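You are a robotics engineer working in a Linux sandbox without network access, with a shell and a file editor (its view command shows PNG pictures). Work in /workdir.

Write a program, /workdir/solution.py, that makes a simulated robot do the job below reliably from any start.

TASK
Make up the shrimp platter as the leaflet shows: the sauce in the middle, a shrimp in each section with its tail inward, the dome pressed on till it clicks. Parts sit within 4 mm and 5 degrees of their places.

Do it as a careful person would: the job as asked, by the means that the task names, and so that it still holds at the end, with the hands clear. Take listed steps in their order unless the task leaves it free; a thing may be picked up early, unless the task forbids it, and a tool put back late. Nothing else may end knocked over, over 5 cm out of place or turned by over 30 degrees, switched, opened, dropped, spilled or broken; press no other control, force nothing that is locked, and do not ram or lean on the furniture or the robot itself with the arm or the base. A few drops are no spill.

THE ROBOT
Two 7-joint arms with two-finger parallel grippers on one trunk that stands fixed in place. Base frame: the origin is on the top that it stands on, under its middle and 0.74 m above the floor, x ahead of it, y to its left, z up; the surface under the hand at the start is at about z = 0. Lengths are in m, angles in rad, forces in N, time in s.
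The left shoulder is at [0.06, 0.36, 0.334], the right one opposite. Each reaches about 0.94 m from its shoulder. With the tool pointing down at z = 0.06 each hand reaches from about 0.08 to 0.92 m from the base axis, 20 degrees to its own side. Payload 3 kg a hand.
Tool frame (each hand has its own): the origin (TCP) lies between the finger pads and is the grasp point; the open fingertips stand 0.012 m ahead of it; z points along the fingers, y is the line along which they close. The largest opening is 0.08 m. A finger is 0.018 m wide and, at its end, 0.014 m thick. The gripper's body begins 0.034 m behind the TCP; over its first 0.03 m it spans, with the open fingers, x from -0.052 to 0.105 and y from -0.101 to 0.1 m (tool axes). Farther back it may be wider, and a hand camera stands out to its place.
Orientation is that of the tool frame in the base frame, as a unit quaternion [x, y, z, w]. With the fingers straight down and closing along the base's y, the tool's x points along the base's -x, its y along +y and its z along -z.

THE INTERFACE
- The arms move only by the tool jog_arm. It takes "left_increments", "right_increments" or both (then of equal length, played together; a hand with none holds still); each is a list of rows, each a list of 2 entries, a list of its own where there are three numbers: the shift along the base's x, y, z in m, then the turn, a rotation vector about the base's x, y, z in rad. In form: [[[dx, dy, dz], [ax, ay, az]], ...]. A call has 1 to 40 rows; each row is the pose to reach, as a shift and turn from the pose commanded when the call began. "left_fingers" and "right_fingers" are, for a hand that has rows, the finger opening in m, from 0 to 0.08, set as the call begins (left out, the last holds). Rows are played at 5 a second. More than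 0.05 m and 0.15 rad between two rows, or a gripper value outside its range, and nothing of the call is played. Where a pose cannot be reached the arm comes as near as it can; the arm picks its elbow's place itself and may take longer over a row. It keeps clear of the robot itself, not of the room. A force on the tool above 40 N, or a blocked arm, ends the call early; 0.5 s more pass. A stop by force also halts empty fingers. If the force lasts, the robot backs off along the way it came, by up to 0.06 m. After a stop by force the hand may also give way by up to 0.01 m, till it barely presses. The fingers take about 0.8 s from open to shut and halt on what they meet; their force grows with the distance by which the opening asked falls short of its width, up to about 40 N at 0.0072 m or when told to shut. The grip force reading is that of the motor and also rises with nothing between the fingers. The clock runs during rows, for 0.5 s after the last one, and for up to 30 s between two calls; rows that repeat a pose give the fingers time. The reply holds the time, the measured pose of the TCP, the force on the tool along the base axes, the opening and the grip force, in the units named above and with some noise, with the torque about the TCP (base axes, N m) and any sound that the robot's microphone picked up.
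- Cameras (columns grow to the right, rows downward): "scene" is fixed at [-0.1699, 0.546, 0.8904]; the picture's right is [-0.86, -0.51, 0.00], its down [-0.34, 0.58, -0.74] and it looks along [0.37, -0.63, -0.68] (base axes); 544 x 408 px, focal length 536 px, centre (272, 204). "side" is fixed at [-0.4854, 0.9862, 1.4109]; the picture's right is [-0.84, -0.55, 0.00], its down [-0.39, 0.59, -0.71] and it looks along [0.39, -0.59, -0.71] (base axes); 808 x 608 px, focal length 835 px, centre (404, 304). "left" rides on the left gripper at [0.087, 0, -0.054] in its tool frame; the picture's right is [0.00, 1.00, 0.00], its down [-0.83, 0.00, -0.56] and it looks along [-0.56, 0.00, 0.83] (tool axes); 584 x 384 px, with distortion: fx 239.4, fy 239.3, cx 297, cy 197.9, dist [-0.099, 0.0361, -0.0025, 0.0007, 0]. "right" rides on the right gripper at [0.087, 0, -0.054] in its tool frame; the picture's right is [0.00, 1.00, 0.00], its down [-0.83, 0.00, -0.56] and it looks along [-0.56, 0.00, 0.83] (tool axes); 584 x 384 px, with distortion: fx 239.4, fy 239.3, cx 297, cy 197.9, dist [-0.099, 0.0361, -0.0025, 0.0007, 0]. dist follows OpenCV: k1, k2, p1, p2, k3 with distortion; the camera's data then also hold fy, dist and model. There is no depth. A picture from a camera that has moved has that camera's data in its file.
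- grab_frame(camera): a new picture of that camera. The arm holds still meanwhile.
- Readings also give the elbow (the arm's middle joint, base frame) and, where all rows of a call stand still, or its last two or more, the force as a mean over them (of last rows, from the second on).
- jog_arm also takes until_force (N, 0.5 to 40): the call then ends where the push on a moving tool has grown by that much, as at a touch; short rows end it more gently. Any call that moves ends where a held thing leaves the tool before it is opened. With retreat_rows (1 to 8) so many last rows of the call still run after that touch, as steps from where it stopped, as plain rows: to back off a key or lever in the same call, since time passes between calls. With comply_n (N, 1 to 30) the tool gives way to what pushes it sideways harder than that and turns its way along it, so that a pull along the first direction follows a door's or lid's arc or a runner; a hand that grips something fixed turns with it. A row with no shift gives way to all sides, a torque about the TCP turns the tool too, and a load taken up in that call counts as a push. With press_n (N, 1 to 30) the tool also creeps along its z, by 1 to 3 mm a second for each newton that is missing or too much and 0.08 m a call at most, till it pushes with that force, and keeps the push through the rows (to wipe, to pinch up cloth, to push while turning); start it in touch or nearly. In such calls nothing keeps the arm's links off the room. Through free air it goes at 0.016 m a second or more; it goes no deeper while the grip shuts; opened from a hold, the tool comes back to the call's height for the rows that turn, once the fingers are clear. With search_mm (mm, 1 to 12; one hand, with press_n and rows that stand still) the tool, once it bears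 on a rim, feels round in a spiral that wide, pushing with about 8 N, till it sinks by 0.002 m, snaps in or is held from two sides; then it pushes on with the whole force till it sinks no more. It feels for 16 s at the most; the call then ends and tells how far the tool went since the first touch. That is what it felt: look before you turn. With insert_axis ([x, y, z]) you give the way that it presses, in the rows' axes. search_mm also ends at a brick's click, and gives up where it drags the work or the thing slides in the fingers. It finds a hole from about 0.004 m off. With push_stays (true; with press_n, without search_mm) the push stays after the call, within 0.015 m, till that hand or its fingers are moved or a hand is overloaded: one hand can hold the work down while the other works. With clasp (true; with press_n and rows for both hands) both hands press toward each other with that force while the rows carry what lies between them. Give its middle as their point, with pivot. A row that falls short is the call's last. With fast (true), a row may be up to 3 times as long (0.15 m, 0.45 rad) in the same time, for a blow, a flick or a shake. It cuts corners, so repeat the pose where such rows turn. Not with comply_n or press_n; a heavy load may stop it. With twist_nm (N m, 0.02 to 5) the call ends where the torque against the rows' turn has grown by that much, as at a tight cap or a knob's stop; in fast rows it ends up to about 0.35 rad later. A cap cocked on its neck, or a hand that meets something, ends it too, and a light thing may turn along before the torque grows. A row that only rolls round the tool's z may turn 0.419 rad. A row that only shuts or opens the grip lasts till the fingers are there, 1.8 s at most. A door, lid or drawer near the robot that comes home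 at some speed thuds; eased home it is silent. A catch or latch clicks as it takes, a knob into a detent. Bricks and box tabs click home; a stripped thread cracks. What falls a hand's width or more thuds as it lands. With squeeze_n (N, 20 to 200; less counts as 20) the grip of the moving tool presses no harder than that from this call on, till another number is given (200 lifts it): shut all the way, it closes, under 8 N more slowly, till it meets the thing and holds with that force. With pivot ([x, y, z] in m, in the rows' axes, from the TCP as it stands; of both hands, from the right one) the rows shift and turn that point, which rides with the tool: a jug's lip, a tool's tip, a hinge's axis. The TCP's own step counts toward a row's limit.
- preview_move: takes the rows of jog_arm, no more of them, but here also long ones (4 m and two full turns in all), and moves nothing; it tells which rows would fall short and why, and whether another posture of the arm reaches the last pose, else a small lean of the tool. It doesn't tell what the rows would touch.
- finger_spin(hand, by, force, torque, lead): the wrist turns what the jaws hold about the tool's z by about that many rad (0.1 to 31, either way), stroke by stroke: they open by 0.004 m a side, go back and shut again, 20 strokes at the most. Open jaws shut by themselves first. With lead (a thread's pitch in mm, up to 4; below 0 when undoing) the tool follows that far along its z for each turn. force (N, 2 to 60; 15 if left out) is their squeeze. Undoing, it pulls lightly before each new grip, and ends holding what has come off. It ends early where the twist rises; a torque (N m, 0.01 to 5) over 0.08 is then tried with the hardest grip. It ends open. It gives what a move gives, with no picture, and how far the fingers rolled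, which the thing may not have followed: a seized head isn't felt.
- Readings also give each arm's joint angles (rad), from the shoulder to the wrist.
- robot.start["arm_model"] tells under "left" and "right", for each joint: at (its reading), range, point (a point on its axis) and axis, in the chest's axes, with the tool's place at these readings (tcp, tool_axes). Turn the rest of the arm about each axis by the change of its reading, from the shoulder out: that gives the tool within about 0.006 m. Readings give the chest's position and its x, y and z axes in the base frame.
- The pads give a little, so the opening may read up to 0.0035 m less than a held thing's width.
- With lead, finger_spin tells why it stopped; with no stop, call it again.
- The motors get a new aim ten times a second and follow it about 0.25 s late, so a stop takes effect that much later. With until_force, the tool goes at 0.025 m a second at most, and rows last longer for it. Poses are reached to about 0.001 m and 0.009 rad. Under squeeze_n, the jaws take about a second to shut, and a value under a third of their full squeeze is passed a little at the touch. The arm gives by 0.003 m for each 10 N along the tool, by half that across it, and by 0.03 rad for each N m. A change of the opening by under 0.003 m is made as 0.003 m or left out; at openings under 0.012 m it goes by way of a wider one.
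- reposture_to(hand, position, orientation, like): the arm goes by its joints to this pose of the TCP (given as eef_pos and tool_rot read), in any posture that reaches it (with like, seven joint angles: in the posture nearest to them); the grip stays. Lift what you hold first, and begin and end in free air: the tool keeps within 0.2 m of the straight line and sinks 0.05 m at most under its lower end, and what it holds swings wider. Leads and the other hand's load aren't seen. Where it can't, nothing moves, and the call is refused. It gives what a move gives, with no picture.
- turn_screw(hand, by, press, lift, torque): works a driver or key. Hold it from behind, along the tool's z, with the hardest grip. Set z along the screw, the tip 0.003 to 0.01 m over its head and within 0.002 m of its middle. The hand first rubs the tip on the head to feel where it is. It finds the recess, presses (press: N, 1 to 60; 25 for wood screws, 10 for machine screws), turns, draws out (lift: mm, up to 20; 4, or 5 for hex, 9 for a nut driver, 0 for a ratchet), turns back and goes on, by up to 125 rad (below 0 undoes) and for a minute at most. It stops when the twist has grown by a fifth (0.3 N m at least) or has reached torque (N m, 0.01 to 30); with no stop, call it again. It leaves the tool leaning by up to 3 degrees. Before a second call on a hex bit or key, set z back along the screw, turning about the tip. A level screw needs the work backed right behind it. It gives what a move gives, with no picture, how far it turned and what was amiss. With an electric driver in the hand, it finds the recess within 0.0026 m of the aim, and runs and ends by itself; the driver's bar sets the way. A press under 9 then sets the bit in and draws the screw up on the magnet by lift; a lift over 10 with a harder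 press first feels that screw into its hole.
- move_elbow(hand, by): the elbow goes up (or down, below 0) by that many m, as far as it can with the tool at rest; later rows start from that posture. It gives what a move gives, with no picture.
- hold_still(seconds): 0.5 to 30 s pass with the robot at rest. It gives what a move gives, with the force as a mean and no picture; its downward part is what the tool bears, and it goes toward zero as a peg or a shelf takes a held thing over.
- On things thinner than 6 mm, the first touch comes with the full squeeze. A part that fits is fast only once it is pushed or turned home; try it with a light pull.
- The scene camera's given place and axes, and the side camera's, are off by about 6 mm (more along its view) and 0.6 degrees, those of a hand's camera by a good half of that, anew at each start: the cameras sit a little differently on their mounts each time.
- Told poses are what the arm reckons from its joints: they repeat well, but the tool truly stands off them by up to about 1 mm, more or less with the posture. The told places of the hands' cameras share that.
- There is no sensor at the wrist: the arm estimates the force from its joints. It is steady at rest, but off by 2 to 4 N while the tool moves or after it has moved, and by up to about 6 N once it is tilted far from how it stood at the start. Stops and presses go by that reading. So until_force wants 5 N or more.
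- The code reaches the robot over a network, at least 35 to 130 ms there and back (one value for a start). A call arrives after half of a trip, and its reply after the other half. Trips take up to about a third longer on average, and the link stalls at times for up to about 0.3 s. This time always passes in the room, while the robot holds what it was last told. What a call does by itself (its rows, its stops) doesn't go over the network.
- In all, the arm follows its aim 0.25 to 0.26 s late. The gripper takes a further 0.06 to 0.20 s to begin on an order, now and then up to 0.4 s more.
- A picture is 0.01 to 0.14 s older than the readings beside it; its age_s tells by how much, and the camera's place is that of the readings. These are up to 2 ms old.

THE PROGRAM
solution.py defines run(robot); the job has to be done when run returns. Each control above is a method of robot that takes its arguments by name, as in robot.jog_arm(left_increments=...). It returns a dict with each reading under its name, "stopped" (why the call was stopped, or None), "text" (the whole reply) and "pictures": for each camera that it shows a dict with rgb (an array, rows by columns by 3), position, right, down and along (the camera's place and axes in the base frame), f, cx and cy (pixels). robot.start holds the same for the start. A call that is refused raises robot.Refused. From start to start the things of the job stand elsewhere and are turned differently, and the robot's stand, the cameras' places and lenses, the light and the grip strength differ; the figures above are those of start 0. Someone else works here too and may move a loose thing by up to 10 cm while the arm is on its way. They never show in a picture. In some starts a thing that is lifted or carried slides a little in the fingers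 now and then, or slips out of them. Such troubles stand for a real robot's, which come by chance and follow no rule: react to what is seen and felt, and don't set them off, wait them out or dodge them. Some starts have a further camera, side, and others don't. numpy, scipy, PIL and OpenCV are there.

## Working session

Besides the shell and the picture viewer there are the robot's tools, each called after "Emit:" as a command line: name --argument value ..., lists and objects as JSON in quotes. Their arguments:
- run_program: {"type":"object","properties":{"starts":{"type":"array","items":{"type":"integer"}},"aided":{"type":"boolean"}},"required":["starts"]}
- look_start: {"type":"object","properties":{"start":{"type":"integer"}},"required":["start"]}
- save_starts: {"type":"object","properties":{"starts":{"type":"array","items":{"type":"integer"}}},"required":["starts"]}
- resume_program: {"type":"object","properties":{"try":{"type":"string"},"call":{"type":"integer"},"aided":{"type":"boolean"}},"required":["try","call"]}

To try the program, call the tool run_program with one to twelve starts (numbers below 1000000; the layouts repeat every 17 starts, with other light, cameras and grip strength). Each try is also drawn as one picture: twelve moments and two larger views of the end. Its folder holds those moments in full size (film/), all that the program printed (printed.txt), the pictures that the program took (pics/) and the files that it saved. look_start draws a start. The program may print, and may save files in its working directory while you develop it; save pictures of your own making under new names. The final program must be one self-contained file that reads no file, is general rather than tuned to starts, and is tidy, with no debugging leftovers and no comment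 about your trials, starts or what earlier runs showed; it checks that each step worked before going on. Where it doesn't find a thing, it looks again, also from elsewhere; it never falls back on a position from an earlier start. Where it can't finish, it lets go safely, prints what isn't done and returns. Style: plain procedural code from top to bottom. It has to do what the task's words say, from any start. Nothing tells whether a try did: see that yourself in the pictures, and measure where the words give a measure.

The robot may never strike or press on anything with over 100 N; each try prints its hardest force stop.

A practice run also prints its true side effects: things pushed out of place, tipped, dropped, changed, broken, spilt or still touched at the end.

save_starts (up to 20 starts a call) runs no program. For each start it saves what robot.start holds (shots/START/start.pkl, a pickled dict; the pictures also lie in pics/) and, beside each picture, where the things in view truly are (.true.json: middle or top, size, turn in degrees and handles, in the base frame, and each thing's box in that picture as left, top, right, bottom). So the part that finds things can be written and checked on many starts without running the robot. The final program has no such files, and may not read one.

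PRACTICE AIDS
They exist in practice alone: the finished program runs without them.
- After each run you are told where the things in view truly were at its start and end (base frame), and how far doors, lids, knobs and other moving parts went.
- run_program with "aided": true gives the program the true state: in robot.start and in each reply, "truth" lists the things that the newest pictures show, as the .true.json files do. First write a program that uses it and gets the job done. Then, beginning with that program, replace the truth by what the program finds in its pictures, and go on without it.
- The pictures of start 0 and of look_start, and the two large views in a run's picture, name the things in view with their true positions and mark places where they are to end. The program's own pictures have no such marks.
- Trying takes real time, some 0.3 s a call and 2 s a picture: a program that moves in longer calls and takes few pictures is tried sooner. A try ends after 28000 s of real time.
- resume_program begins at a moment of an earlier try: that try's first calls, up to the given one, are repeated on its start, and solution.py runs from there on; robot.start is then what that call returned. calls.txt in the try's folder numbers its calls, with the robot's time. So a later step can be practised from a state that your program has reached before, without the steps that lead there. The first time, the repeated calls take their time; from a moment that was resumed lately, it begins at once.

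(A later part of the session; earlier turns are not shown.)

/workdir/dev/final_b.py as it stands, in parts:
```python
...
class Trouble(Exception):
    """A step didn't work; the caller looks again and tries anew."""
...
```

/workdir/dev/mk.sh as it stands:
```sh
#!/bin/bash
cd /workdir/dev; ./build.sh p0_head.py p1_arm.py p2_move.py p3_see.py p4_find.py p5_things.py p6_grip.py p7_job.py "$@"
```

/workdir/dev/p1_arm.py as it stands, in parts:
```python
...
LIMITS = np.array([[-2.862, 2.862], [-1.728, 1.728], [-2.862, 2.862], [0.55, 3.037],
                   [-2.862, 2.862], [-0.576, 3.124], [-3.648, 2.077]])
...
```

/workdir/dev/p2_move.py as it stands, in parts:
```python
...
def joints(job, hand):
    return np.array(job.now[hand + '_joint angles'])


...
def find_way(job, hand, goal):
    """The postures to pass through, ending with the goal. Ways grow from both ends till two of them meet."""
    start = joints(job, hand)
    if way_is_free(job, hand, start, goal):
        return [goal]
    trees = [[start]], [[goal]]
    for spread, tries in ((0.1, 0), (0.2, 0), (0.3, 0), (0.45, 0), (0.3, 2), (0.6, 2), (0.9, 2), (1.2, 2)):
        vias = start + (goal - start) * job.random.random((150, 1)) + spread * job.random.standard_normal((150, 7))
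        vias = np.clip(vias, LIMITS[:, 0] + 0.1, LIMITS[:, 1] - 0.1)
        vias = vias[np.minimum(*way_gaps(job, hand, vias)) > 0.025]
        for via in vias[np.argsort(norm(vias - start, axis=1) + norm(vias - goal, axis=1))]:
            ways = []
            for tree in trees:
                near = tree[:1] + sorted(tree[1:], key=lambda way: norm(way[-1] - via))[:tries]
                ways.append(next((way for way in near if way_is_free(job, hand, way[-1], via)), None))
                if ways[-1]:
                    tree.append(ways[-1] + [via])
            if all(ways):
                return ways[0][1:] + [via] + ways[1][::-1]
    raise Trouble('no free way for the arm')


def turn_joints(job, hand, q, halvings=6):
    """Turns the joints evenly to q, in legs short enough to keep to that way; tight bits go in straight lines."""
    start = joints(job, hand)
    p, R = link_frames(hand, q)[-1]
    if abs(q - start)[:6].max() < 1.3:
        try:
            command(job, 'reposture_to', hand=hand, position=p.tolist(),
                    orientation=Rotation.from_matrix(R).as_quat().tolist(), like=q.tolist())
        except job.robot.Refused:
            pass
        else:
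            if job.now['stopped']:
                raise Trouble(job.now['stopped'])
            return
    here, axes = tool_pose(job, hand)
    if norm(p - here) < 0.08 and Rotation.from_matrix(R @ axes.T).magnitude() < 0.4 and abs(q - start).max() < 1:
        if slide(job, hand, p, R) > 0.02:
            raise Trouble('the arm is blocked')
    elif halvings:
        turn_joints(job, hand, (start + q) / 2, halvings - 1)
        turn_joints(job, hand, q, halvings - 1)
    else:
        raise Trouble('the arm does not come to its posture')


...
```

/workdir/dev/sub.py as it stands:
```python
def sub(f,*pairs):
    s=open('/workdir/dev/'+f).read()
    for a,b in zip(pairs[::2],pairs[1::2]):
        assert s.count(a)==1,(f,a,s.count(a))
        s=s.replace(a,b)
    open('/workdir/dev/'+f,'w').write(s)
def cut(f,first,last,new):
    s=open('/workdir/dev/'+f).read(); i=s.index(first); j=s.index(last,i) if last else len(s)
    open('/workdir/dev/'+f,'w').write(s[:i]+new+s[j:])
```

```bash
cd /workdir/dev; sed -n 1,180p p1_arm.py | grep -v "^$" | sed -n 22,150p
```

```text
    chain([0, 0, -0.15, 0.046], [0, 0, -0.035, 0.046], 4),
    chain([0, -0.072, -0.066, 0.034], [0, 0.072, -0.066, 0.034], 5)
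    + [[0.082, 0, -0.06, 0.026], [0.045, 0, -0.08, 0.025], [-0.032, 0, -0.056, 0.019]]
    + [ball for s in (-1, 1) for ball in ([0, 0.06 * s, -0.12, 0.025], [0, 0.036 * s, 0, 0.011])]]
BALLS = np.concatenate(LINK_BALLS)
LINK_OF_BALL = np.repeat(np.arange(7), [len(balls) for balls in LINK_BALLS])
IS_FINGER = (LINK_OF_BALL == 6) & (BALLS[:, 2] == 0)
# The same for what doesn't move: the mast with its bracket and its head, and the columns under the shoulders.
STAND_BALLS = np.array(
    [[0, 0, 0.02, 0.05]] + chain([0.035, 0, 0.095, 0.026], [-0.07, 0, 0.095, 0.026], 4)
    + chain([-0.005, 0, 0.14, 0.028], [-0.126, 0, 0.697, 0.028], 12)
    + chain([-0.135, 0, 0.74, 0.05], [-0.17, 0, 1.2, 0.18], 9)
    + [ball for y in (-0.36, 0.36) for ball in chain([0.06, y, 0.16, 0.062], [0.06, y, 0.28, 0.06], 4)])
def about(axis, angle):
    """Rotation matrices about a base axis, one for each angle."""
    angle = np.asarray(angle, float)
    i, j = {'x': (1, 2), 'y': (2, 0), 'z': (0, 1)}[axis]
    matrix = np.zeros(angle.shape + (3, 3)) + np.eye(3)
    matrix[..., i, i] = matrix[..., j, j] = np.cos(angle)
    matrix[..., j, i], matrix[..., i, j] = np.sin(angle), -np.sin(angle)
    return matrix
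def wrap(angle, period=2 * np.pi):
    return (angle + period / 2) % period - period / 2
def pointing_down(yaw, pitch=0.0, roll=0.0):
    """The tool's axes with the fingers down; a pitch above 0 swings them away from the camera."""
    return about('z', yaw) @ about('y', np.pi - pitch) @ about('x', roll)
def shoulder(hand):
    return np.array([0.06, 0.36 * SIDE[hand], 0.334])
def link_frames(hand, q):
    """Place and axes after each joint, for one posture or many; the last is the tool's."""
    p, R, frames = shoulder(hand), np.eye(3), []
    for k, axis in enumerate('zyzyzyz'):
        R = R @ about(axis, q[..., k] * (-SIDE[hand] if axis == 'z' else 1))
        p = p + R @ LINKS[k]
        frames.append((p, R))
    return frames
def postures(hand, p, R):
    """The joint angles that put the tool at this pose, sampled along the last joint."""
    last = np.arange(*LIMITS[6], 0.02)
    q7, branch = np.tile(last, 4), np.repeat(np.arange(4), len(last))
    flange = R @ about('z', SIDE[hand] * q7)
    reach = p - flange @ (LINKS[5] + LINKS[6]) - shoulder(hand)
    upper, fore = norm(LINKS[2:4], axis=1)
    with np.errstate(invalid='ignore', divide='ignore'):
        q4 = np.arccos(((reach ** 2).sum(1) - upper ** 2 - fore ** 2) / (2 * upper * fore)) + 0.467
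        at_elbow = about('y', -q4) @ LINKS[2] + LINKS[3]
        at_wrist = np.einsum('nij,ni->nj', flange, reach)
        q5 = np.arcsin(-at_wrist[:, 1] / at_elbow[:, 0])
        q5 = np.where(branch % 2, np.sign(q5) * np.pi - q5, q5)
        q6 = np.arctan2(at_elbow[:, 0] * np.cos(q5), at_elbow[:, 2]) - np.arctan2(at_wrist[:, 0], at_wrist[:, 2])
        q6 = wrap(q6 - 2) + 2
        arm = flange @ about('y', -q6) @ about('z', -q5) @ about('y', -q4)
        s = np.where(branch // 2, -1, 1)
        q = np.c_[np.arctan2(s * arm[:, 1, 2], s * arm[:, 0, 2]), s * np.arccos(arm[:, 2, 2]),
                  np.arctan2(s * arm[:, 2, 1], -s * arm[:, 2, 0]), q4, q5, q6, q7]
    q[:, 0:5:2] *= -SIDE[hand]
    return q[((q > LIMITS[:, 0]) & (q < LIMITS[:, 1])).all(1)]
def ball_places(hand, q):
    """Where an arm's balls are, for one posture or many; the left arm is the mirror image of the right."""
    local = BALLS[:, :3] * [1, -SIDE[hand], 1]
    return np.concatenate([p[..., None, :] + local[LINK_OF_BALL == k] @ np.swapaxes(R, -1, -2)
                           for k, (p, R) in enumerate(link_frames(hand, q))], -2)
def gap_to(P, balls):
    """How far the outer links of an arm stay from some balls; P holds the arm's own (postures, balls, 3)."""
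    outer = LINK_OF_BALL >= 2
    gaps = (cdist(P[:, outer].reshape(-1, 3), balls[:, :3]) - balls[:, 3]).min(1)
    return (gaps.reshape(len(P), -1) - BALLS[outer, 3]).min(1)
def arm_balls(hand, q=None):
    """An arm with the room that the other leaves round it; with no posture it is a column: it can be turned aside."""
    if q is None:
        return np.array(chain([*shoulder(hand), 0.1], [*shoulder(hand)[:2], 0.7, 0.11], 5))
    return np.c_[ball_places(hand, q), BALLS[:, 3] + 0.03]
def beside_feet(P):
    """How far points stay from the arms' feet, as seen from above."""
    return np.hypot(P[..., 0] - np.clip(P[..., 0], 0.03, 0.065), abs(P[..., 1]) - 0.36) - 0.103
def robot_gap(hand, P, other_q=None):
    """How far an arm stays from the stand, the other arm, the arms' feet and itself."""
    radius, outer = BALLS[:, 3], LINK_OF_BALL >= 2
    gap = gap_to(P, np.r_[STAND_BALLS, arm_balls(OTHER[hand], other_q)])
    beside = beside_feet(P[:, outer])
    feet = np.where(P[:, outer, 2] > 0.145, np.hypot(np.maximum(beside, 0), P[:, outer, 2] - 0.145), beside)
    gap = np.minimum(gap, (feet - radius[outer]).min(1))
    for a, b, room in ((LINK_OF_BALL >= 4, LINK_OF_BALL <= 1, 0.025), (LINK_OF_BALL == 6, LINK_OF_BALL == 3, 0)):
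        apart = norm(P[:, a, None] - P[:, None, b], axis=3) - radius[a, None] - radius[b]
        gap = np.minimum(gap, apart.min((1, 2)) - room)
    return gap
def room_gap(job, P):
    """How far points stay from the leaning leaflet, and from the window and its sill behind it."""
    local = (P - job.leaflet.foot) @ about('z', job.leaflet.yaw)
    face = -0.866 * local[..., 0] + 0.5 * local[..., 2]
    beside = np.maximum(abs(local[..., 1]) - job.leaflet.half_width, local[..., 2] - 0.27)
    window = job.leaflet.foot[0] + 0.16 - P[..., 0]
    sill = np.maximum(window - 0.03, P[..., 2] - 0.145)
    return np.minimum(np.maximum(face, beside), np.minimum(window, sill))
def strain(job, hand, Q):
    """The cost of postures: it grows near a joint's end, near anything the arm could meet, and behind the mast."""
    P = ball_places(hand, Q)
    robot = robot_gap(hand, P)
    room = (np.minimum(room_gap(job, P), P[..., 2] + IS_FINGER) - BALLS[:, 3]).min(1)
    slack = np.minimum(Q - LIMITS[:, 0], LIMITS[:, 1] - Q).min(1)
    cost = 1.0 * abs(Q[:, 4]) + 0.15 * abs(Q[:, 2]) + 0.1 * abs(Q[:, 0]) + 1.0 * (Q[:, 1] > 1.3)
    cost += 4 * (P[:, LINK_OF_BALL == 2, 0].mean(1) < -0.15)
    for gap, comfortable in ((robot, 0.04), (robot, 0.012), (room, 0.03), (slack, 0.2)):
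        cost += 4 * np.clip(1 - gap / comfortable, 0, None) ** 2
    return np.where((robot > 0.001) & (room > 0.004) & (slack > 0.03), cost, np.inf)
def easiest_posture(job, hand, p, R, near=None):
    """The cost and the joint angles of the easiest posture for a pose; the cost is inf if there is none."""
    Q = postures(hand, p, R)
    if near is not None:
        Q = Q[abs(Q - near).max(1) < 0.8]
    if not len(Q):
        return np.inf, None
    Q = Q[::max(1, len(Q) // 40)]
    cost = strain(job, hand, Q) + (0 if near is None else 2 * norm(Q - near, axis=1))
    return cost.min(), Q[cost.argmin()] if cost.min() < np.inf else None
def approach_posture(job, hand, p, R, back):
    """The same for a pose that is come to in a straight line; the posture is that of the line's start."""
    cost, q = easiest_posture(job, hand, p, R)
    if cost < np.inf:
        more, q = easiest_posture(job, hand, p + back, R, q)
        cost += 0.3 * more
    return cost, q
```

```bash
cd /workdir/runs; grep -h "REFUSED" 05[0-7]_*/log.txt 04[5-9]_*/log.txt | sed 's/^\[[0-9]*\] *REFUSED reposture_to//' | cut -c1-150 | sort | uniq -c | sort -rn | head -30; sed -n '296,312p' 057_start700/calls.txt | cut -c1-200
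```

```text
      7  it found no way there; nothing moved [ 1.9  0.5 -0.7  1.9 -0.   0.9 -1.3]
      4  it found no way there; nothing moved [ 0.2 -1.5  0.7  2.   1.3  0.   1. ]
      3  it found no way there; nothing moved [-2.   1.6  2.5  2.9 -0.7 -0.5 -0.4]
      3  it found no way there; nothing moved [ 0.9 -1.3  0.5  2.2  1.1  1.  -0.1]
      2  it found no way there; nothing moved [-0.4 -1.3 -0.6  1.3  1.3  1.8 -0.6]
      2  it found no way there; nothing moved [ 1.2 -0.6  0.8  1.7 -0.3  1.2 -1.3]
      1  it found no way there; nothing moved [-0.1 -1.6  0.6  1.1  0.2  2.1 -1.2]
      1  it found no way there; nothing moved [ 1.1 -0.9  0.4  1.6  1.9  1.  -1.1]
      1  it found no way there; nothing moved [ 1.1 -0.6  0.6  1.7 -0.1  1.1 -1.3]
      1  it found no way there; nothing moved [ 1.  -0.7  0.2  1.8  0.4  0.9 -1.4]
      1  it found no way there; nothing moved [ 1.   0.3 -0.   2.4  0.   0.4 -1.2]
      1  it found no way there; nothing moved [ 0.8 -1.5  0.1  2.4  1.4  1.1 -0.4]
      1  it found no way there; nothing moved [ 0.3  0.4  0.4  1.4 -0.   1.4  1. ]
      1  it found no way there; nothing moved [ 0.2 -1.5  0.6  2.   1.3  0.   1.1]
      1  it found no way there; nothing moved [ 0.1 -1.6 -0.2  2.9  1.5  1.2  0.8]
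      1  it found no way there; nothing moved [ 0.1 -1.5  0.6  2.   1.3  0.1  1.1]
      1  it found no way there; nothing moved [ 0.1 -1.5  0.5  2.1  1.3  0.2  1. ]
296 432.2 s grab_frame
297 436.2 s reposture_to
298 438.2 s reposture_to
299 440.8 s reposture_to
300 444.2 s reposture_to
301 446.5 s reposture_to
302 449.6 s reposture_to
303 454.9 s reposture_to
304 458.2 s reposture_to
305 460.2 s reposture_to
306 465.3 s reposture_to
307 467.7 s reposture_to
308 470.0 s reposture_to
309 471.5 s jog_arm
310 472.6 s hold_still
311 472.7 s grab_frame
312 475.4 s reposture_to
```

```bash
cd /workdir/dev; grep -n "LIMITS =" -A2 p1_arm.py; cat > fix13.py <<'E'
from sub import *
sub('p2_move.py',
'''        turn_joints(job, hand, (start + q) / 2, halvings - 1)
        turn_joints(job, hand, q, halvings - 1)
''','''        turn_joints(job, hand, (start + q) / 2, halvings - 1)
        if abs((start + q) / 2 - joints(job, hand)).max() > 1:
            raise Trouble('the arm leaves its way')
        turn_joints(job, hand, q, halvings - 1)
''',
"LIMITS[:, 0] + 0.1, LIMITS[:, 1] - 0.1)","LIMITS[:, 0] + 0.2, LIMITS[:, 1] - 0.3)")
E
python fix13.py; ./mk.sh dbg.py
```

```text
6:LIMITS = np.array([[-2.862, 2.862], [-1.728, 1.728], [-2.862, 2.862], [0.55, 3.037],
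7-                   [-2.862, 2.862], [-0.576, 3.124], [-3.648, 2.077]])
8-LINKS = np.array([[0, 0, 0], [0, 0, 0], [0.0825, 0, 0.316], [-0.0825, 0, 0.384],
```

Emit:
run_program --starts '[712,713,714,715,716,717,721,734,738,751,718,722]' --aided true

```text
start 712: the program ran to its end; ended at 805 s after 512 calls; force stops 0; side effects: none; picture: runs/058_start712/film.png
truly, at the start (base frame, m): blue shrimp platter middle [0.347, 0.292, 0.012], turned -98.0 degrees; cocktail sauce cup middle [0.477, -0.097, 0.026], turned 34.0 degrees; cooked shrimp middle [0.269, 0.075, 0.016], turned -20.0 degrees; cooked shrimp middle [0.268, -0.008, 0.016], turned 20.0 degrees; cooked shrimp middle [0.216, -0.12, 0.016], turned -179.0 degrees; cooked shrimp middle [0.409, 0.091, 0.016], turned 177.0 degrees; cooked shrimp middle [0.358, -0.008, 0.016], turned 10.0 degrees; cooked shrimp middle [0.344, -0.105, 0.016], turned 12.0 degrees; cooked shrimp middle [0.485, 0.055, 0.016], turned -145.0 degrees; cooked shrimp middle [0.078, 0.107, 0.008], turned 38.0 degrees; clear platter dome middle [0.222, 0.591, 0.042], turned 89.0 degrees; shrimp platter leaflet middle [0.636, -0.109, 0.133], turned -90.0 degrees; blue cutting board middle [0.358, -0.01, 0.004], turned -90.0 degrees; chicken piece middle [0.367, -0.21, 0.02], turned -97.0 degrees; celery piece middle [0.306, -0.21, 0.017], turned -75.0 degrees
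truly, at the end (base frame, m): blue shrimp platter middle [0.347, 0.292, 0.012], turned -98.0 degrees; cocktail sauce cup middle [0.347, 0.292, 0.025], turned 87.0 degrees; cooked shrimp middle [0.401, 0.225, 0.015], turned -53.0 degrees; cooked shrimp middle [0.417, 0.347, 0.015], turned 35.0 degrees; cooked shrimp middle [0.291, 0.36, 0.015], turned 125.0 degrees; cooked shrimp middle [0.28, 0.238, 0.015], turned -141.0 degrees; cooked shrimp middle [0.357, 0.378, 0.015], turned 81.0 degrees; cooked shrimp middle [0.433, 0.283, 0.015], turned -8.0 degrees; cooked shrimp middle [0.338, 0.205, 0.015], turned -98.0 degrees; cooked shrimp middle [0.26, 0.302, 0.015], turned 172.0 degrees; clear platter dome middle [0.347, 0.292, 0.056], turned 89.0 degrees; blue cutting board middle [0.358, -0.01, 0.004], turned -90.0 degrees
truly, parts that move: third window sash turns from 0 (shut) to 80 (open) degrees: 0 at the start, 0 to 0 on the way, 0 at the end
stopped (right hand): the held thing left the tool; the commanded pose is now the measured one; looking again
stopped (right hand): the held thing left the tool; the commanded pose is now the measured one; looking again
The shrimp platter is made up and its dome has clicked home.
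VERDICT  cup 0.0 z25 1.1/0/0 2.3/-2/0 2.2/-2/0 1.1/2/0 0.2/-1/0 1.1/0/0 1.4/0/0 0.9/0/0 dome 0.0 z56
calls 512 pics 83 time 805 cpu 85

start 713: the program ran to its end; ended at 587 s after 419 calls; force stops 0; side effects: none; picture: runs/058_start713/film.png
truly, at the start (base frame, m): blue shrimp platter middle [0.368, 0.13, 0.012], turned -90.0 degrees; cocktail sauce cup middle [0.395, -0.056, 0.026], turned -81.0 degrees; cooked shrimp middle [0.246, -0.076, 0.016], turned -99.0 degrees; cooked shrimp middle [0.418, -0.151, 0.016], turned 123.0 degrees; cooked shrimp middle [0.116, -0.026, 0.008], turned -91.0 degrees; cooked shrimp middle [0.184, -0.227, 0.008], turned -54.0 degrees; cooked shrimp middle [0.273, -0.262, 0.016], turned 164.0 degrees; cooked shrimp middle [0.191, 0.087, 0.008], turned 102.0 degrees; cooked shrimp middle [0.345, -0.123, 0.016], turned 2.0 degrees; cooked shrimp middle [0.452, -0.373, 0.008], turned 128.0 degrees; clear platter dome middle [0.43, 0.464, 0.042], turned 119.0 degrees; shrimp platter leaflet middle [0.629, -0.205, 0.133], turned -92.0 degrees; blue cutting board middle [0.358, -0.16, 0.004], turned -90.0 degrees; chicken piece middle [0.367, -0.36, 0.02], turned -97.0 degrees; chicken piece middle [0.367, -0.421, 0.02], turned -71.0 degrees; celery piece middle [0.306, -0.36, 0.017], turned -75.0 degrees
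truly, at the end (base frame, m): blue shrimp platter middle [0.368, 0.13, 0.012], turned -90.0 degrees; cocktail sauce cup middle [0.368, 0.13, 0.025], turned 144.0 degrees; cooked shrimp middle [0.309, 0.068, 0.015], turned -136.0 degrees; cooked shrimp middle [0.455, 0.133, 0.015], turned 1.0 degrees; cooked shrimp middle [0.364, 0.216, 0.015], turned 89.0 degrees; cooked shrimp middle [0.37, 0.044, 0.015], turned -88.0 degrees; cooked shrimp middle [0.431, 0.071, 0.015], turned -46.0 degrees; cooked shrimp middle [0.281, 0.128, 0.015], turned 178.0 degrees; cooked shrimp middle [0.427, 0.193, 0.015], turned 45.0 degrees; cooked shrimp middle [0.305, 0.19, 0.015], turned 136.0 degrees; clear platter dome middle [0.368, 0.13, 0.056], turned 120.0 degrees; blue cutting board middle [0.358, -0.16, 0.004], turned -90.0 degrees; shrimp platter leaflet middle [0.629, -0.205, 0.133], turned -92.0 degrees
truly, parts that move: third window sash turns from 0 (shut) to 80 (open) degrees: 0 at the start, 0 to 0 on the way, 0 at the end
The shrimp platter is made up and its dome has clicked home.
VERDICT  cup 0.0 z25 1.1/-1/0 1.0/1/0 2.1/-1/0 0.7/2/0 0.9/-1/0 0.3/-2/0 0.9/0/0 0.3/1/0 dome 0.0 z56
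calls 419 pics 62 time 587 cpu 43

start 714: the program ran to its end; ended at 686 s after 468 calls; force stops 0; side effects: none; picture: runs/058_start714/film.png
truly, at the start (base frame, m): blue shrimp platter middle [0.357, -0.011, 0.012], turned -91.0 degrees; cocktail sauce cup middle [0.48, -0.218, 0.026], turned -102.0 degrees; cooked shrimp middle [0.106, -0.104, 0.008], turned -106.0 degrees; cooked shrimp middle [0.131, -0.224, 0.008], turned 96.0 degrees; cooked shrimp middle [0.487, -0.483, 0.008], turned -27.0 degrees; cooked shrimp middle [0.412, -0.306, 0.016], turned 139.0 degrees; cooked shrimp middle [0.269, -0.211, 0.016], turned 107.0 degrees; cooked shrimp middle [0.264, -0.421, 0.016], turned -67.0 degrees; cooked shrimp middle [0.489, -0.302, 0.016], turned 170.0 degrees; cooked shrimp middle [0.259, -0.327, 0.016], turned 15.0 degrees; clear platter dome middle [0.347, 0.299, 0.042], turned 86.0 degrees; shrimp platter leaflet middle [0.633, -0.394, 0.133], turned -90.0 degrees; chicken piece middle [0.367, -0.51, 0.02], turned -97.0 degrees; chicken piece middle [0.367, -0.571, 0.02], turned -71.0 degrees; celery piece middle [0.306, -0.51, 0.017], turned -75.0 degrees; blue cutting board middle [0.358, -0.31, 0.004], turned -90.0 degrees
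truly, at the end (base frame, m): blue shrimp platter middle [0.357, -0.011, 0.012], turned -91.0 degrees; cocktail sauce cup middle [0.358, -0.01, 0.025], turned 168.0 degrees; cooked shrimp middle [0.358, -0.097, 0.015], turned -89.0 degrees; cooked shrimp middle [0.419, -0.072, 0.015], turned -49.0 degrees; cooked shrimp middle [0.296, -0.071, 0.015], turned -135.0 degrees; cooked shrimp middle [0.295, 0.05, 0.015], turned 136.0 degrees; cooked shrimp middle [0.444, -0.01, 0.015], turned -3.0 degrees; cooked shrimp middle [0.357, 0.076, 0.015], turned 87.0 degrees; cooked shrimp middle [0.269, -0.012, 0.015], turned 175.0 degrees; cooked shrimp middle [0.418, 0.051, 0.015], turned 41.0 degrees; clear platter dome middle [0.357, -0.011, 0.056], turned 86.0 degrees; blue cutting board middle [0.358, -0.31, 0.004], turned -90.0 degrees
truly, parts that move: third window sash turns from 0 (shut) to 80 (open) degrees: 0 at the start, 0 to 0 on the way, 0 at the end; small cooker dial turns from 0 (shut) to 180 (open) degrees: 0 at the start, 0 to 0 on the way, 0 at the end
The shrimp platter is made up and its dome has clicked home.
VERDICT  cup 1.4 z25 0.9/2/0 0.3/-3/0 1.7/1/0 0.3/2/0 0.6/-2/0 0.6/-2/0 1.4/-4/0 0.3/-3/0 dome 0.0 z56
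calls 468 pics 70 time 686 cpu 49

start 715: the program ran to its end; ended at 916 s after 620 calls; force stops 0; side effects: none; picture: runs/058_start715/film.png
truly, at the start (base frame, m): blue shrimp platter middle [0.538, 0.191, 0.012], turned 92.0 degrees; cocktail sauce cup middle [0.448, -0.027, 0.026], turned -90.0 degrees; cooked shrimp middle [0.252, 0.267, 0.008], turned -2.0 degrees; cooked shrimp middle [0.101, -0.021, 0.008], turned 129.0 degrees; cooked shrimp middle [0.22, -0.239, 0.013], turned 175.0 degrees; cooked shrimp middle [0.35, 0.2, 0.008], turned 110.0 degrees; cooked shrimp middle [0.515, -0.139, 0.012], turned -89.0 degrees; cooked shrimp middle [0.479, -0.252, 0.012], turned 173.0 degrees; cooked shrimp middle [0.277, 0.097, 0.008], turned -113.0 degrees; cooked shrimp middle [0.358, -0.182, 0.016], turned -110.0 degrees; clear platter dome middle [0.284, 0.488, 0.042], turned 84.0 degrees; shrimp platter leaflet middle [0.651, -0.191, 0.133], turned -91.0 degrees; blue cutting board middle [0.358, -0.11, 0.004], turned -90.0 degrees
truly, at the end (base frame, m): blue shrimp platter middle [0.538, 0.191, 0.012], turned 92.0 degrees; cocktail sauce cup middle [0.537, 0.191, 0.025], turned 135.0 degrees; cooked shrimp middle [0.596, 0.255, 0.015], turned 47.0 degrees; cooked shrimp middle [0.624, 0.196, 0.015], turned 3.0 degrees; cooked shrimp middle [0.602, 0.134, 0.015], turned -43.0 degrees; cooked shrimp middle [0.542, 0.105, 0.015], turned -86.0 degrees; cooked shrimp middle [0.473, 0.249, 0.015], turned 135.0 degrees; cooked shrimp middle [0.451, 0.185, 0.015], turned -178.0 degrees; cooked shrimp middle [0.482, 0.126, 0.015], turned -136.0 degrees; cooked shrimp middle [0.533, 0.277, 0.015], turned 92.0 degrees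; clear platter dome middle [0.538, 0.191, 0.056], turned 153.0 degrees; blue cutting board middle [0.358, -0.11, 0.004], turned -90.0 degrees; shrimp platter leaflet middle [0.651, -0.191, 0.133], turned -91.0 degrees
truly, parts that move: third window sash turns from 0 (shut) to 80 (open) degrees: 0 at the start, 0 to 0 on the way, 0 at the end
the shrimp has slipped out of the fingers; looking again
The shrimp platter is made up and its dome has clicked home.
VERDICT  cup 1.0 z25 0.8/0/0 0.6/1/0 1.0/0/0 1.2/2/0 0.4/-2/0 1.1/0/0 1.7/-3/0 0.6/0/0 dome 0.0 z56
calls 617 pics 91 time 916 cpu 87

start 716: the program ran to its end; ended at 963 s after 627 calls; force stops 0; side effects: none; picture: runs/058_start716/film.png
truly, at the start (base frame, m): blue shrimp platter middle [0.375, 0.188, 0.012], turned 91.0 degrees; cocktail sauce cup middle [0.391, -0.205, 0.026], turned 53.0 degrees; cooked shrimp middle [0.133, -0.059, 0.012], turned 114.0 degrees; cooked shrimp middle [0.322, -0.299, 0.008], turned -177.0 degrees; cooked shrimp middle [0.137, -0.148, 0.013], turned 80.0 degrees; cooked shrimp middle [0.214, -0.205, 0.016], turned 99.0 degrees; cooked shrimp middle [0.289, -0.201, 0.016], turned 173.0 degrees; cooked shrimp middle [0.412, -0.323, 0.008], turned -177.0 degrees; cooked shrimp middle [0.211, -0.027, 0.016], turned 83.0 degrees; cooked shrimp middle [0.258, -0.118, 0.016], turned -140.0 degrees; clear platter dome middle [0.318, 0.508, 0.042], turned -21.0 degrees; shrimp platter leaflet middle [0.592, -0.265, 0.133], turned -90.0 degrees
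truly, at the end (base frame, m): blue shrimp platter middle [0.376, 0.189, 0.012], turned 91.0 degrees; cocktail sauce cup middle [0.376, 0.191, 0.025], turned -125.0 degrees; cooked shrimp middle [0.371, 0.276, 0.015], turned 90.0 degrees; cooked shrimp middle [0.379, 0.101, 0.015], turned -88.0 degrees; cooked shrimp middle [0.317, 0.125, 0.015], turned -135.0 degrees; cooked shrimp middle [0.312, 0.247, 0.015], turned 135.0 degrees; cooked shrimp middle [0.463, 0.193, 0.015], turned 0.0 degrees; cooked shrimp middle [0.289, 0.185, 0.015], turned 179.0 degrees; cooked shrimp middle [0.439, 0.13, 0.015], turned -45.0 degrees; cooked shrimp middle [0.435, 0.252, 0.015], turned 47.0 degrees; clear platter dome middle [0.376, 0.189, 0.056], turned -20.0 degrees; blue cutting board middle [0.286, -0.139, 0.004], turned -90.0 degrees
truly, parts that move: third window sash turns from 0 (shut) to 80 (open) degrees: 0 at the start, 0 to 0 on the way, 0 at the end
the shrimp is not where it was seen; looking again
The shrimp platter is made up and its dome has clicked home.
VERDICT  cup 2.0 z25 1.5/-1/0 1.4/1/0 0.3/-1/0 0.8/-1/0 0.6/-1/0 0.6/-2/0 0.8/-1/0 0.8/1/0 dome 0.0 z56
calls 627 pics 93 time 963 cpu 88

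start 717: the program ran to its end; ended at 773 s after 512 calls; force stops 0; side effects: none; picture: runs/058_start717/film.png
truly, at the start (base frame, m): blue shrimp platter middle [0.269, 0.2, 0.012], turned 88.0 degrees; cocktail sauce cup middle [0.203, -0.083, 0.026], turned 27.0 degrees; cooked shrimp middle [0.405, -0.343, 0.008], turned -166.0 degrees; cooked shrimp middle [0.371, 0.011, 0.008], turned -162.0 degrees; cooked shrimp middle [0.242, 0.005, 0.008], turned 152.0 degrees; cooked shrimp middle [0.469, 0.199, 0.008], turned 16.0 degrees; cooked shrimp middle [0.4, -0.185, 0.016], turned 107.0 degrees; cooked shrimp middle [0.034, -0.186, 0.008], turned 167.0 degrees; cooked shrimp middle [0.485, 0.009, 0.008], turned -43.0 degrees; cooked shrimp middle [0.3, -0.225, 0.016], turned -31.0 degrees; clear platter dome middle [0.354, 0.514, 0.042], turned 7.0 degrees; shrimp platter leaflet middle [0.592, -0.265, 0.133], turned -90.0 degrees; blue cutting board middle [0.308, -0.16, 0.004], turned -90.0 degrees; chicken piece middle [0.317, -0.36, 0.02], turned -97.0 degrees; chicken piece middle [0.317, -0.421, 0.02], turned -71.0 degrees
truly, at the end (base frame, m): blue shrimp platter middle [0.27, 0.2, 0.012], turned 88.0 degrees; cocktail sauce cup middle [0.271, 0.2, 0.025], turned 27.0 degrees; cooked shrimp middle [0.271, 0.113, 0.015], turned -91.0 degrees; cooked shrimp middle [0.332, 0.139, 0.015], turned -48.0 degrees; cooked shrimp middle [0.209, 0.138, 0.015], turned -136.0 degrees; cooked shrimp middle [0.27, 0.287, 0.015], turned 88.0 degrees; cooked shrimp middle [0.331, 0.262, 0.015], turned 44.0 degrees; cooked shrimp middle [0.183, 0.199, 0.015], turned 179.0 degrees; cooked shrimp middle [0.208, 0.262, 0.015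], turned 133.0 degrees; cooked shrimp middle [0.357, 0.2, 0.015], turned -1.0 degrees; clear platter dome middle [0.27, 0.2, 0.056], turned -62.0 degrees; blue cutting board middle [0.308, -0.16, 0.004], turned -90.0 degrees
truly, parts that move: third window sash turns from 0 (shut) to 80 (open) degrees: 0 at the start, 0 to 0 on the way, 0 at the end
stopped (left hand): the held thing left the tool; the commanded pose is now the measured one; looking again
The shrimp platter is made up and its dome has clicked home.
VERDICT  cup 1.0 z25 2.0/1/0 1.8/-1/0 1.8/1/0 1.1/0/0 1.8/1/0 2.0/1/0 1.4/0/0 1.1/1/0 dome 0.0 z56
calls 512 pics 74 time 773 cpu 76

start 721: the program ran to its end; ended at 639 s after 466 calls; force stops 0; side effects: none; picture: runs/058_start721/film.png
truly, at the start (base frame, m): blue shrimp platter middle [0.323, 0.133, 0.012], turned -91.0 degrees; cocktail sauce cup middle [0.44, -0.128, 0.026], turned 96.0 degrees; cooked shrimp middle [0.252, -0.144, 0.016], turned -146.0 degrees; cooked shrimp middle [0.052, -0.107, 0.008], turned 101.0 degrees; cooked shrimp middle [0.038, -0.233, 0.008], turned -14.0 degrees; cooked shrimp middle [0.297, -0.058, 0.016], turned -141.0 degrees; cooked shrimp middle [0.356, -0.167, 0.016], turned -108.0 degrees; cooked shrimp middle [0.345, -0.245, 0.016], turned -150.0 degrees; cooked shrimp middle [0.419, -0.329, 0.008], turned -37.0 degrees; cooked shrimp middle [0.453, -0.206, 0.014], turned -99.0 degrees; clear platter dome middle [0.413, 0.483, 0.042], turned -135.0 degrees; shrimp platter leaflet middle [0.59, -0.249, 0.133], turned -89.0 degrees; blue cutting board middle [0.308, -0.16, 0.004], turned -90.0 degrees; chicken piece middle [0.317, -0.36, 0.02], turned -97.0 degrees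; chicken piece middle [0.317, -0.421, 0.02], turned -71.0 degrees; celery piece middle [0.256, -0.36, 0.017], turned -75.0 degrees
truly, at the end (base frame, m): blue shrimp platter middle [0.323, 0.133, 0.012], turned -91.0 degrees; cocktail sauce cup middle [0.323, 0.133, 0.025], turned -84.0 degrees; cooked shrimp middle [0.41, 0.134, 0.015], turned 0.0 degrees; cooked shrimp middle [0.235, 0.133, 0.015], turned -180.0 degrees; cooked shrimp middle [0.261, 0.193, 0.015], turned 134.0 degrees; cooked shrimp middle [0.263, 0.071, 0.015], turned -136.0 degrees; cooked shrimp middle [0.383, 0.195, 0.015], turned 43.0 degrees; cooked shrimp middle [0.385, 0.072, 0.015], turned -45.0 degrees; cooked shrimp middle [0.325, 0.046, 0.015], turned -91.0 degrees; cooked shrimp middle [0.321, 0.22, 0.015], turned 88.0 degrees; clear platter dome middle [0.323, 0.133, 0.056], turned -135.0 degrees; blue cutting board middle [0.308, -0.16, 0.004], turned -90.0 degrees
truly, parts that move: third window sash turns from 0 (shut) to 80 (open) degrees: 0 at the start, 0 to 0 on the way, 0 at the end; small cooker dial turns from 0 (shut) to 180 (open) degrees: 0 at the start, 0 to 0 on the way, 0 at the end
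The shrimp platter is made up and its dome has clicked home.
VERDICT  cup 0.0 z25 0.6/1/0 1.4/1/0 1.0/0/0 1.0/0/0 1.0/-1/0 0.3/1/0 1.5/0/0 1.5/-1/0 dome 0.0 z56
calls 466 pics 67 time 639 cpu 45

start 734: the program ran to its end; ended at 804 s after 531 calls; force stops 0; side effects: none; picture: runs/058_start734/film.png
truly, at the start (base frame, m): blue shrimp platter middle [0.269, 0.2, 0.012], turned 88.0 degrees; cocktail sauce cup middle [0.203, -0.083, 0.026], turned 27.0 degrees; cooked shrimp middle [0.405, -0.343, 0.008], turned -166.0 degrees; cooked shrimp middle [0.371, 0.011, 0.008], turned -162.0 degrees; cooked shrimp middle [0.242, 0.005, 0.008], turned 152.0 degrees; cooked shrimp middle [0.469, 0.199, 0.008], turned 16.0 degrees; cooked shrimp middle [0.4, -0.185, 0.016], turned 107.0 degrees; cooked shrimp middle [0.034, -0.186, 0.008], turned 167.0 degrees; cooked shrimp middle [0.485, 0.009, 0.008], turned -43.0 degrees; cooked shrimp middle [0.3, -0.225, 0.016], turned -31.0 degrees; clear platter dome middle [0.354, 0.514, 0.042], turned 7.0 degrees; shrimp platter leaflet middle [0.592, -0.265, 0.133], turned -90.0 degrees; blue cutting board middle [0.308, -0.16, 0.004], turned -90.0 degrees; chicken piece middle [0.317, -0.36, 0.02], turned -97.0 degrees
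truly, at the end (base frame, m): blue shrimp platter middle [0.269, 0.2, 0.012], turned 88.0 degrees; cocktail sauce cup middle [0.268, 0.2, 0.025], turned 27.0 degrees; cooked shrimp middle [0.268, 0.113, 0.015], turned -92.0 degrees; cooked shrimp middle [0.207, 0.138, 0.015], turned -139.0 degrees; cooked shrimp middle [0.33, 0.262, 0.015], turned 44.0 degrees; cooked shrimp middle [0.27, 0.287, 0.015], turned 90.0 degrees; cooked shrimp middle [0.331, 0.139, 0.015], turned -46.0 degrees; cooked shrimp middle [0.182, 0.2, 0.015], turned 178.0 degrees; cooked shrimp middle [0.208, 0.26, 0.015], turned 136.0 degrees; cooked shrimp middle [0.356, 0.199, 0.015], turned -3.0 degrees; clear platter dome middle [0.269, 0.2, 0.056], turned 7.0 degrees; blue cutting board middle [0.308, -0.16, 0.004], turned -90.0 degrees
truly, parts that move: third window sash turns from 0 (shut) to 80 (open) degrees: 0 at the start, 0 to 0 on the way, 0 at the end; treat box lid flap turns from 90 (shut) to 0 (open) degrees: 0 at the start, 0 to 0 on the way, 0 at the end
The shrimp platter is made up and its dome has clicked home.
VERDICT  cup 1.0 z25 0.3/0/0 1.4/-2/0 1.8/1/0 0.3/2/0 1.8/1/0 1.1/0/0 2.1/3/0 0.3/-1/0 dome 0.0 z56
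calls 531 pics 80 time 804 cpu 72

start 738: the program ran to its end; ended at 791 s after 539 calls; force stops 1, the hardest at 40 N; side effects: none; picture: runs/058_start738/film.png
truly, at the start (base frame, m): blue shrimp platter middle [0.323, 0.133, 0.012], turned -91.0 degrees; cocktail sauce cup middle [0.44, -0.128, 0.026], turned 96.0 degrees; cooked shrimp middle [0.252, -0.144, 0.016], turned -146.0 degrees; cooked shrimp middle [0.052, -0.107, 0.008], turned 101.0 degrees; cooked shrimp middle [0.038, -0.233, 0.008], turned -14.0 degrees; cooked shrimp middle [0.297, -0.058, 0.016], turned -141.0 degrees; cooked shrimp middle [0.356, -0.167, 0.016], turned -108.0 degrees; cooked shrimp middle [0.345, -0.245, 0.016], turned -150.0 degrees; cooked shrimp middle [0.419, -0.329, 0.008], turned -36.0 degrees; cooked shrimp middle [0.454, -0.206, 0.014], turned -99.0 degrees; clear platter dome middle [0.413, 0.483, 0.042], turned -135.0 degrees; shrimp platter leaflet middle [0.59, -0.249, 0.133], turned -89.0 degrees
truly, at the end (base frame, m): blue shrimp platter middle [0.322, 0.133, 0.012], turned -91.0 degrees; cocktail sauce cup middle [0.323, 0.134, 0.025], turned 6.0 degrees; cooked shrimp middle [0.409, 0.135, 0.015], turned 1.0 degrees; cooked shrimp middle [0.323, 0.046, 0.015], turned -90.0 degrees; cooked shrimp middle [0.236, 0.132, 0.015], turned 178.0 degrees; cooked shrimp middle [0.261, 0.071, 0.015], turned -134.0 degrees; cooked shrimp middle [0.383, 0.196, 0.015], turned 43.0 degrees; cooked shrimp middle [0.385, 0.072, 0.015], turned -48.0 degrees; cooked shrimp middle [0.26, 0.193, 0.015], turned 134.0 degrees; cooked shrimp middle [0.322, 0.22, 0.015], turned 90.0 degrees; clear platter dome middle [0.322, 0.133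, 0.056], turned -135.0 degrees; blue cutting board middle [0.308, -0.16, 0.004], turned -90.0 degrees
truly, parts that move: third window sash turns from 0 (shut) to 80 (open) degrees: 0 at the start, 0 to 0 on the way, 0 at the end
stopped (left hand): the force on the tool passed its limit at 40 N (the readings are from after the stop); the commanded pose is now the measured one; looking again
The shrimp platter is made up and its dome has clicked home.
VERDICT  cup 1.4 z25 1.5/2/0 0.6/1/0 0.9/-1/0 0.3/2/0 1.3/-1/0 1.3/-2/0 1.0/0/0 0.6/1/0 dome 0.0 z56
calls 539 pics 81 time 791 cpu 77

start 751: the program ran to its end; ended at 640 s after 448 calls; force stops 0; side effects: none; picture: runs/058_start751/film.png
truly, at the start (base frame, m): blue shrimp platter middle [0.269, 0.2, 0.012], turned 88.0 degrees; cocktail sauce cup middle [0.203, -0.083, 0.026], turned 27.0 degrees; cooked shrimp middle [0.405, -0.343, 0.008], turned -166.0 degrees; cooked shrimp middle [0.371, 0.011, 0.008], turned -162.0 degrees; cooked shrimp middle [0.242, 0.005, 0.008], turned 152.0 degrees; cooked shrimp middle [0.469, 0.199, 0.008], turned 16.0 degrees; cooked shrimp middle [0.4, -0.185, 0.016], turned 107.0 degrees; cooked shrimp middle [0.034, -0.186, 0.008], turned 167.0 degrees; cooked shrimp middle [0.485, 0.009, 0.008], turned -43.0 degrees; cooked shrimp middle [0.3, -0.225, 0.016], turned -31.0 degrees; clear platter dome middle [0.354, 0.514, 0.042], turned 7.0 degrees; shrimp platter leaflet middle [0.592, -0.265, 0.133], turned -90.0 degrees; blue cutting board middle [0.308, -0.16, 0.004], turned -90.0 degrees; chicken piece middle [0.317, -0.36, 0.02], turned -97.0 degrees
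truly, at the end (base frame, m): blue shrimp platter middle [0.269, 0.2, 0.012], turned 88.0 degrees; cocktail sauce cup middle [0.269, 0.2, 0.025], turned 27.0 degrees; cooked shrimp middle [0.269, 0.113, 0.015], turned -92.0 degrees; cooked shrimp middle [0.33, 0.139, 0.015], turned -48.0 degrees; cooked shrimp middle [0.208, 0.138, 0.015], turned -138.0 degrees; cooked shrimp middle [0.27, 0.288, 0.015], turned 90.0 degrees; cooked shrimp middle [0.331, 0.261, 0.015], turned 44.0 degrees; cooked shrimp middle [0.182, 0.198, 0.015], turned 177.0 degrees; cooked shrimp middle [0.208, 0.261, 0.015], turned 132.0 degrees; cooked shrimp middle [0.356, 0.2, 0.015], turned -4.0 degrees; clear platter dome middle [0.269, 0.2, 0.056], turned 7.0 degrees; blue cutting board middle [0.308, -0.16, 0.004], turned -90.0 degrees
truly, parts that move: third window sash turns from 0 (shut) to 80 (open) degrees: 0 at the start, 0 to 0 on the way, 0 at the end; small cooker dial turns from 0 (shut) to 180 (open) degrees: 0 at the start, 0 to 0 on the way, 0 at the end
The shrimp platter is made up and its dome has clicked home.
VERDICT  cup 0.0 z25 1.1/0/0 1.1/-1/0 1.8/-1/0 1.3/2/0 0.4/1/0 3.0/-1/0 1.1/-1/0 1.1/-2/0 dome 0.0 z56
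calls 448 pics 63 time 640 cpu 51

start 718: the program ran to its end; ended at 723 s after 503 calls; force stops 0; side effects: none; picture: runs/058_start718/film.png
truly, at the start (base frame, m): blue shrimp platter middle [0.38, 0.084, 0.012], turned -88.0 degrees; cocktail sauce cup middle [0.435, -0.203, 0.026], turned 7.0 degrees; cooked shrimp middle [0.262, -0.098, 0.016], turned 16.0 degrees; cooked shrimp middle [0.121, -0.106, 0.008], turned 14.0 degrees; cooked shrimp middle [0.268, -0.291, 0.016], turned 5.0 degrees; cooked shrimp middle [0.376, -0.119, 0.016], turned -142.0 degrees; cooked shrimp middle [0.489, -0.394, 0.008], turned 30.0 degrees; cooked shrimp middle [0.359, -0.291, 0.016], turned -10.0 degrees; cooked shrimp middle [0.065, -0.223, 0.008], turned -8.0 degrees; cooked shrimp middle [0.492, -0.28, 0.016], turned -168.0 degrees; clear platter dome middle [0.322, 0.418, 0.042], turned -69.0 degrees; shrimp platter leaflet middle [0.647, -0.303, 0.133], turned -89.0 degrees; chicken piece middle [0.367, -0.41, 0.02], turned -97.0 degrees; chicken piece middle [0.367, -0.471, 0.02], turned -71.0 degrees; celery piece middle [0.306, -0.41, 0.017], turned -75.0 degrees; tomato chunk middle [0.367, -0.532, 0.018], turned -97.0 degrees
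truly, at the end (base frame, m): blue shrimp platter middle [0.381, 0.084, 0.012], turned -88.0 degrees; cocktail sauce cup middle [0.38, 0.086, 0.025], turned -173.0 degrees; cooked shrimp middle [0.467, 0.09, 0.015], turned 2.0 degrees; cooked shrimp middle [0.323, 0.019, 0.015], turned -134.0 degrees; cooked shrimp middle [0.315, 0.142, 0.015], turned 137.0 degrees; cooked shrimp middle [0.438, 0.149, 0.015], turned 47.0 degrees; cooked shrimp middle [0.446, 0.027, 0.015], turned -43.0 degrees; cooked shrimp middle [0.375, 0.171, 0.015], turned 92.0 degrees; cooked shrimp middle [0.386, -0.001, 0.015], turned -87.0 degrees; cooked shrimp middle [0.295, 0.079, 0.015], turned -177.0 degrees; clear platter dome middle [0.381, 0.084, 0.056], turned -69.0 degrees; blue cutting board middle [0.358, -0.21, 0.004], turned -90.0 degrees
truly, parts that move: small cooker dial turns from 0 (shut) to 180 (open) degrees: 0 at the start, 0 to 0 on the way, 0 at the end
The shrimp platter is made up and its dome has clicked home.
VERDICT  cup 2.2 z25 1.1/0/0 0.4/-1/0 1.3/0/0 0.7/0/0 0.7/0/0 1.1/0/0 1.6/1/0 0.6/1/0 dome 0.0 z56
calls 503 pics 78 time 723 cpu 61

start 722: the program ran to its end; ended at 675 s after 457 calls; force stops 0; side effects: none; picture: runs/058_start722/film.png
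truly, at the start (base frame, m): blue shrimp platter middle [0.344, 0.277, 0.012], turned -91.0 degrees; cocktail sauce cup middle [0.448, 0.073, 0.026], turned -90.0 degrees; cooked shrimp middle [0.35, -0.046, 0.016], turned -94.0 degrees; cooked shrimp middle [0.505, -0.094, 0.014], turned -1.0 degrees; cooked shrimp middle [0.086, 0.098, 0.008], turned -3.0 degrees; cooked shrimp middle [0.36, 0.075, 0.016], turned -30.0 degrees; cooked shrimp middle [0.166, -0.104, 0.008], turned -138.0 degrees; cooked shrimp middle [0.344, -0.121, 0.016], turned 56.0 degrees; cooked shrimp middle [0.438, -0.013, 0.016], turned -117.0 degrees; cooked shrimp middle [0.473, -0.218, 0.008], turned -96.0 degrees; clear platter dome middle [0.279, 0.595, 0.042], turned 92.0 degrees; shrimp platter leaflet middle [0.642, -0.115, 0.133], turned -90.0 degrees; blue cutting board middle [0.358, -0.01, 0.004], turned -90.0 degrees; chicken piece middle [0.367, -0.21, 0.02], turned -97.0 degrees; celery piece middle [0.306, -0.21, 0.017], turned -75.0 degrees; chicken piece middle [0.367, -0.271, 0.02], turned -70.0 degrees
truly, at the end (base frame, m): blue shrimp platter middle [0.344, 0.277, 0.012], turned -91.0 degrees; cocktail sauce cup middle [0.345, 0.277, 0.025], turned -180.0 degrees; cooked shrimp middle [0.405, 0.341, 0.015], turned 44.0 degrees; cooked shrimp middle [0.281, 0.337, 0.015], turned 134.0 degrees; cooked shrimp middle [0.257, 0.276, 0.015], turned 178.0 degrees; cooked shrimp middle [0.405, 0.217, 0.015], turned -46.0 degrees; cooked shrimp middle [0.345, 0.19, 0.015], turned -91.0 degrees; cooked shrimp middle [0.343, 0.364, 0.015], turned 88.0 degrees; cooked shrimp middle [0.431, 0.279, 0.015], turned -1.0 degrees; cooked shrimp middle [0.283, 0.216, 0.015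], turned -133.0 degrees; clear platter dome middle [0.344, 0.277, 0.056], turned 92.0 degrees; blue cutting board middle [0.358, -0.01, 0.004], turned -90.0 degrees
The shrimp platter is made up and its dome has clicked home.
VERDICT  cup 1.0 z25 2.3/0/0 1.7/0/0 0.6/-1/0 1.2/0/0 0.6/0/0 0.6/-1/0 1.5/0/0 0.7/3/0 dome 0.0 z56
calls 457 pics 69 time 675 cpu 49
```

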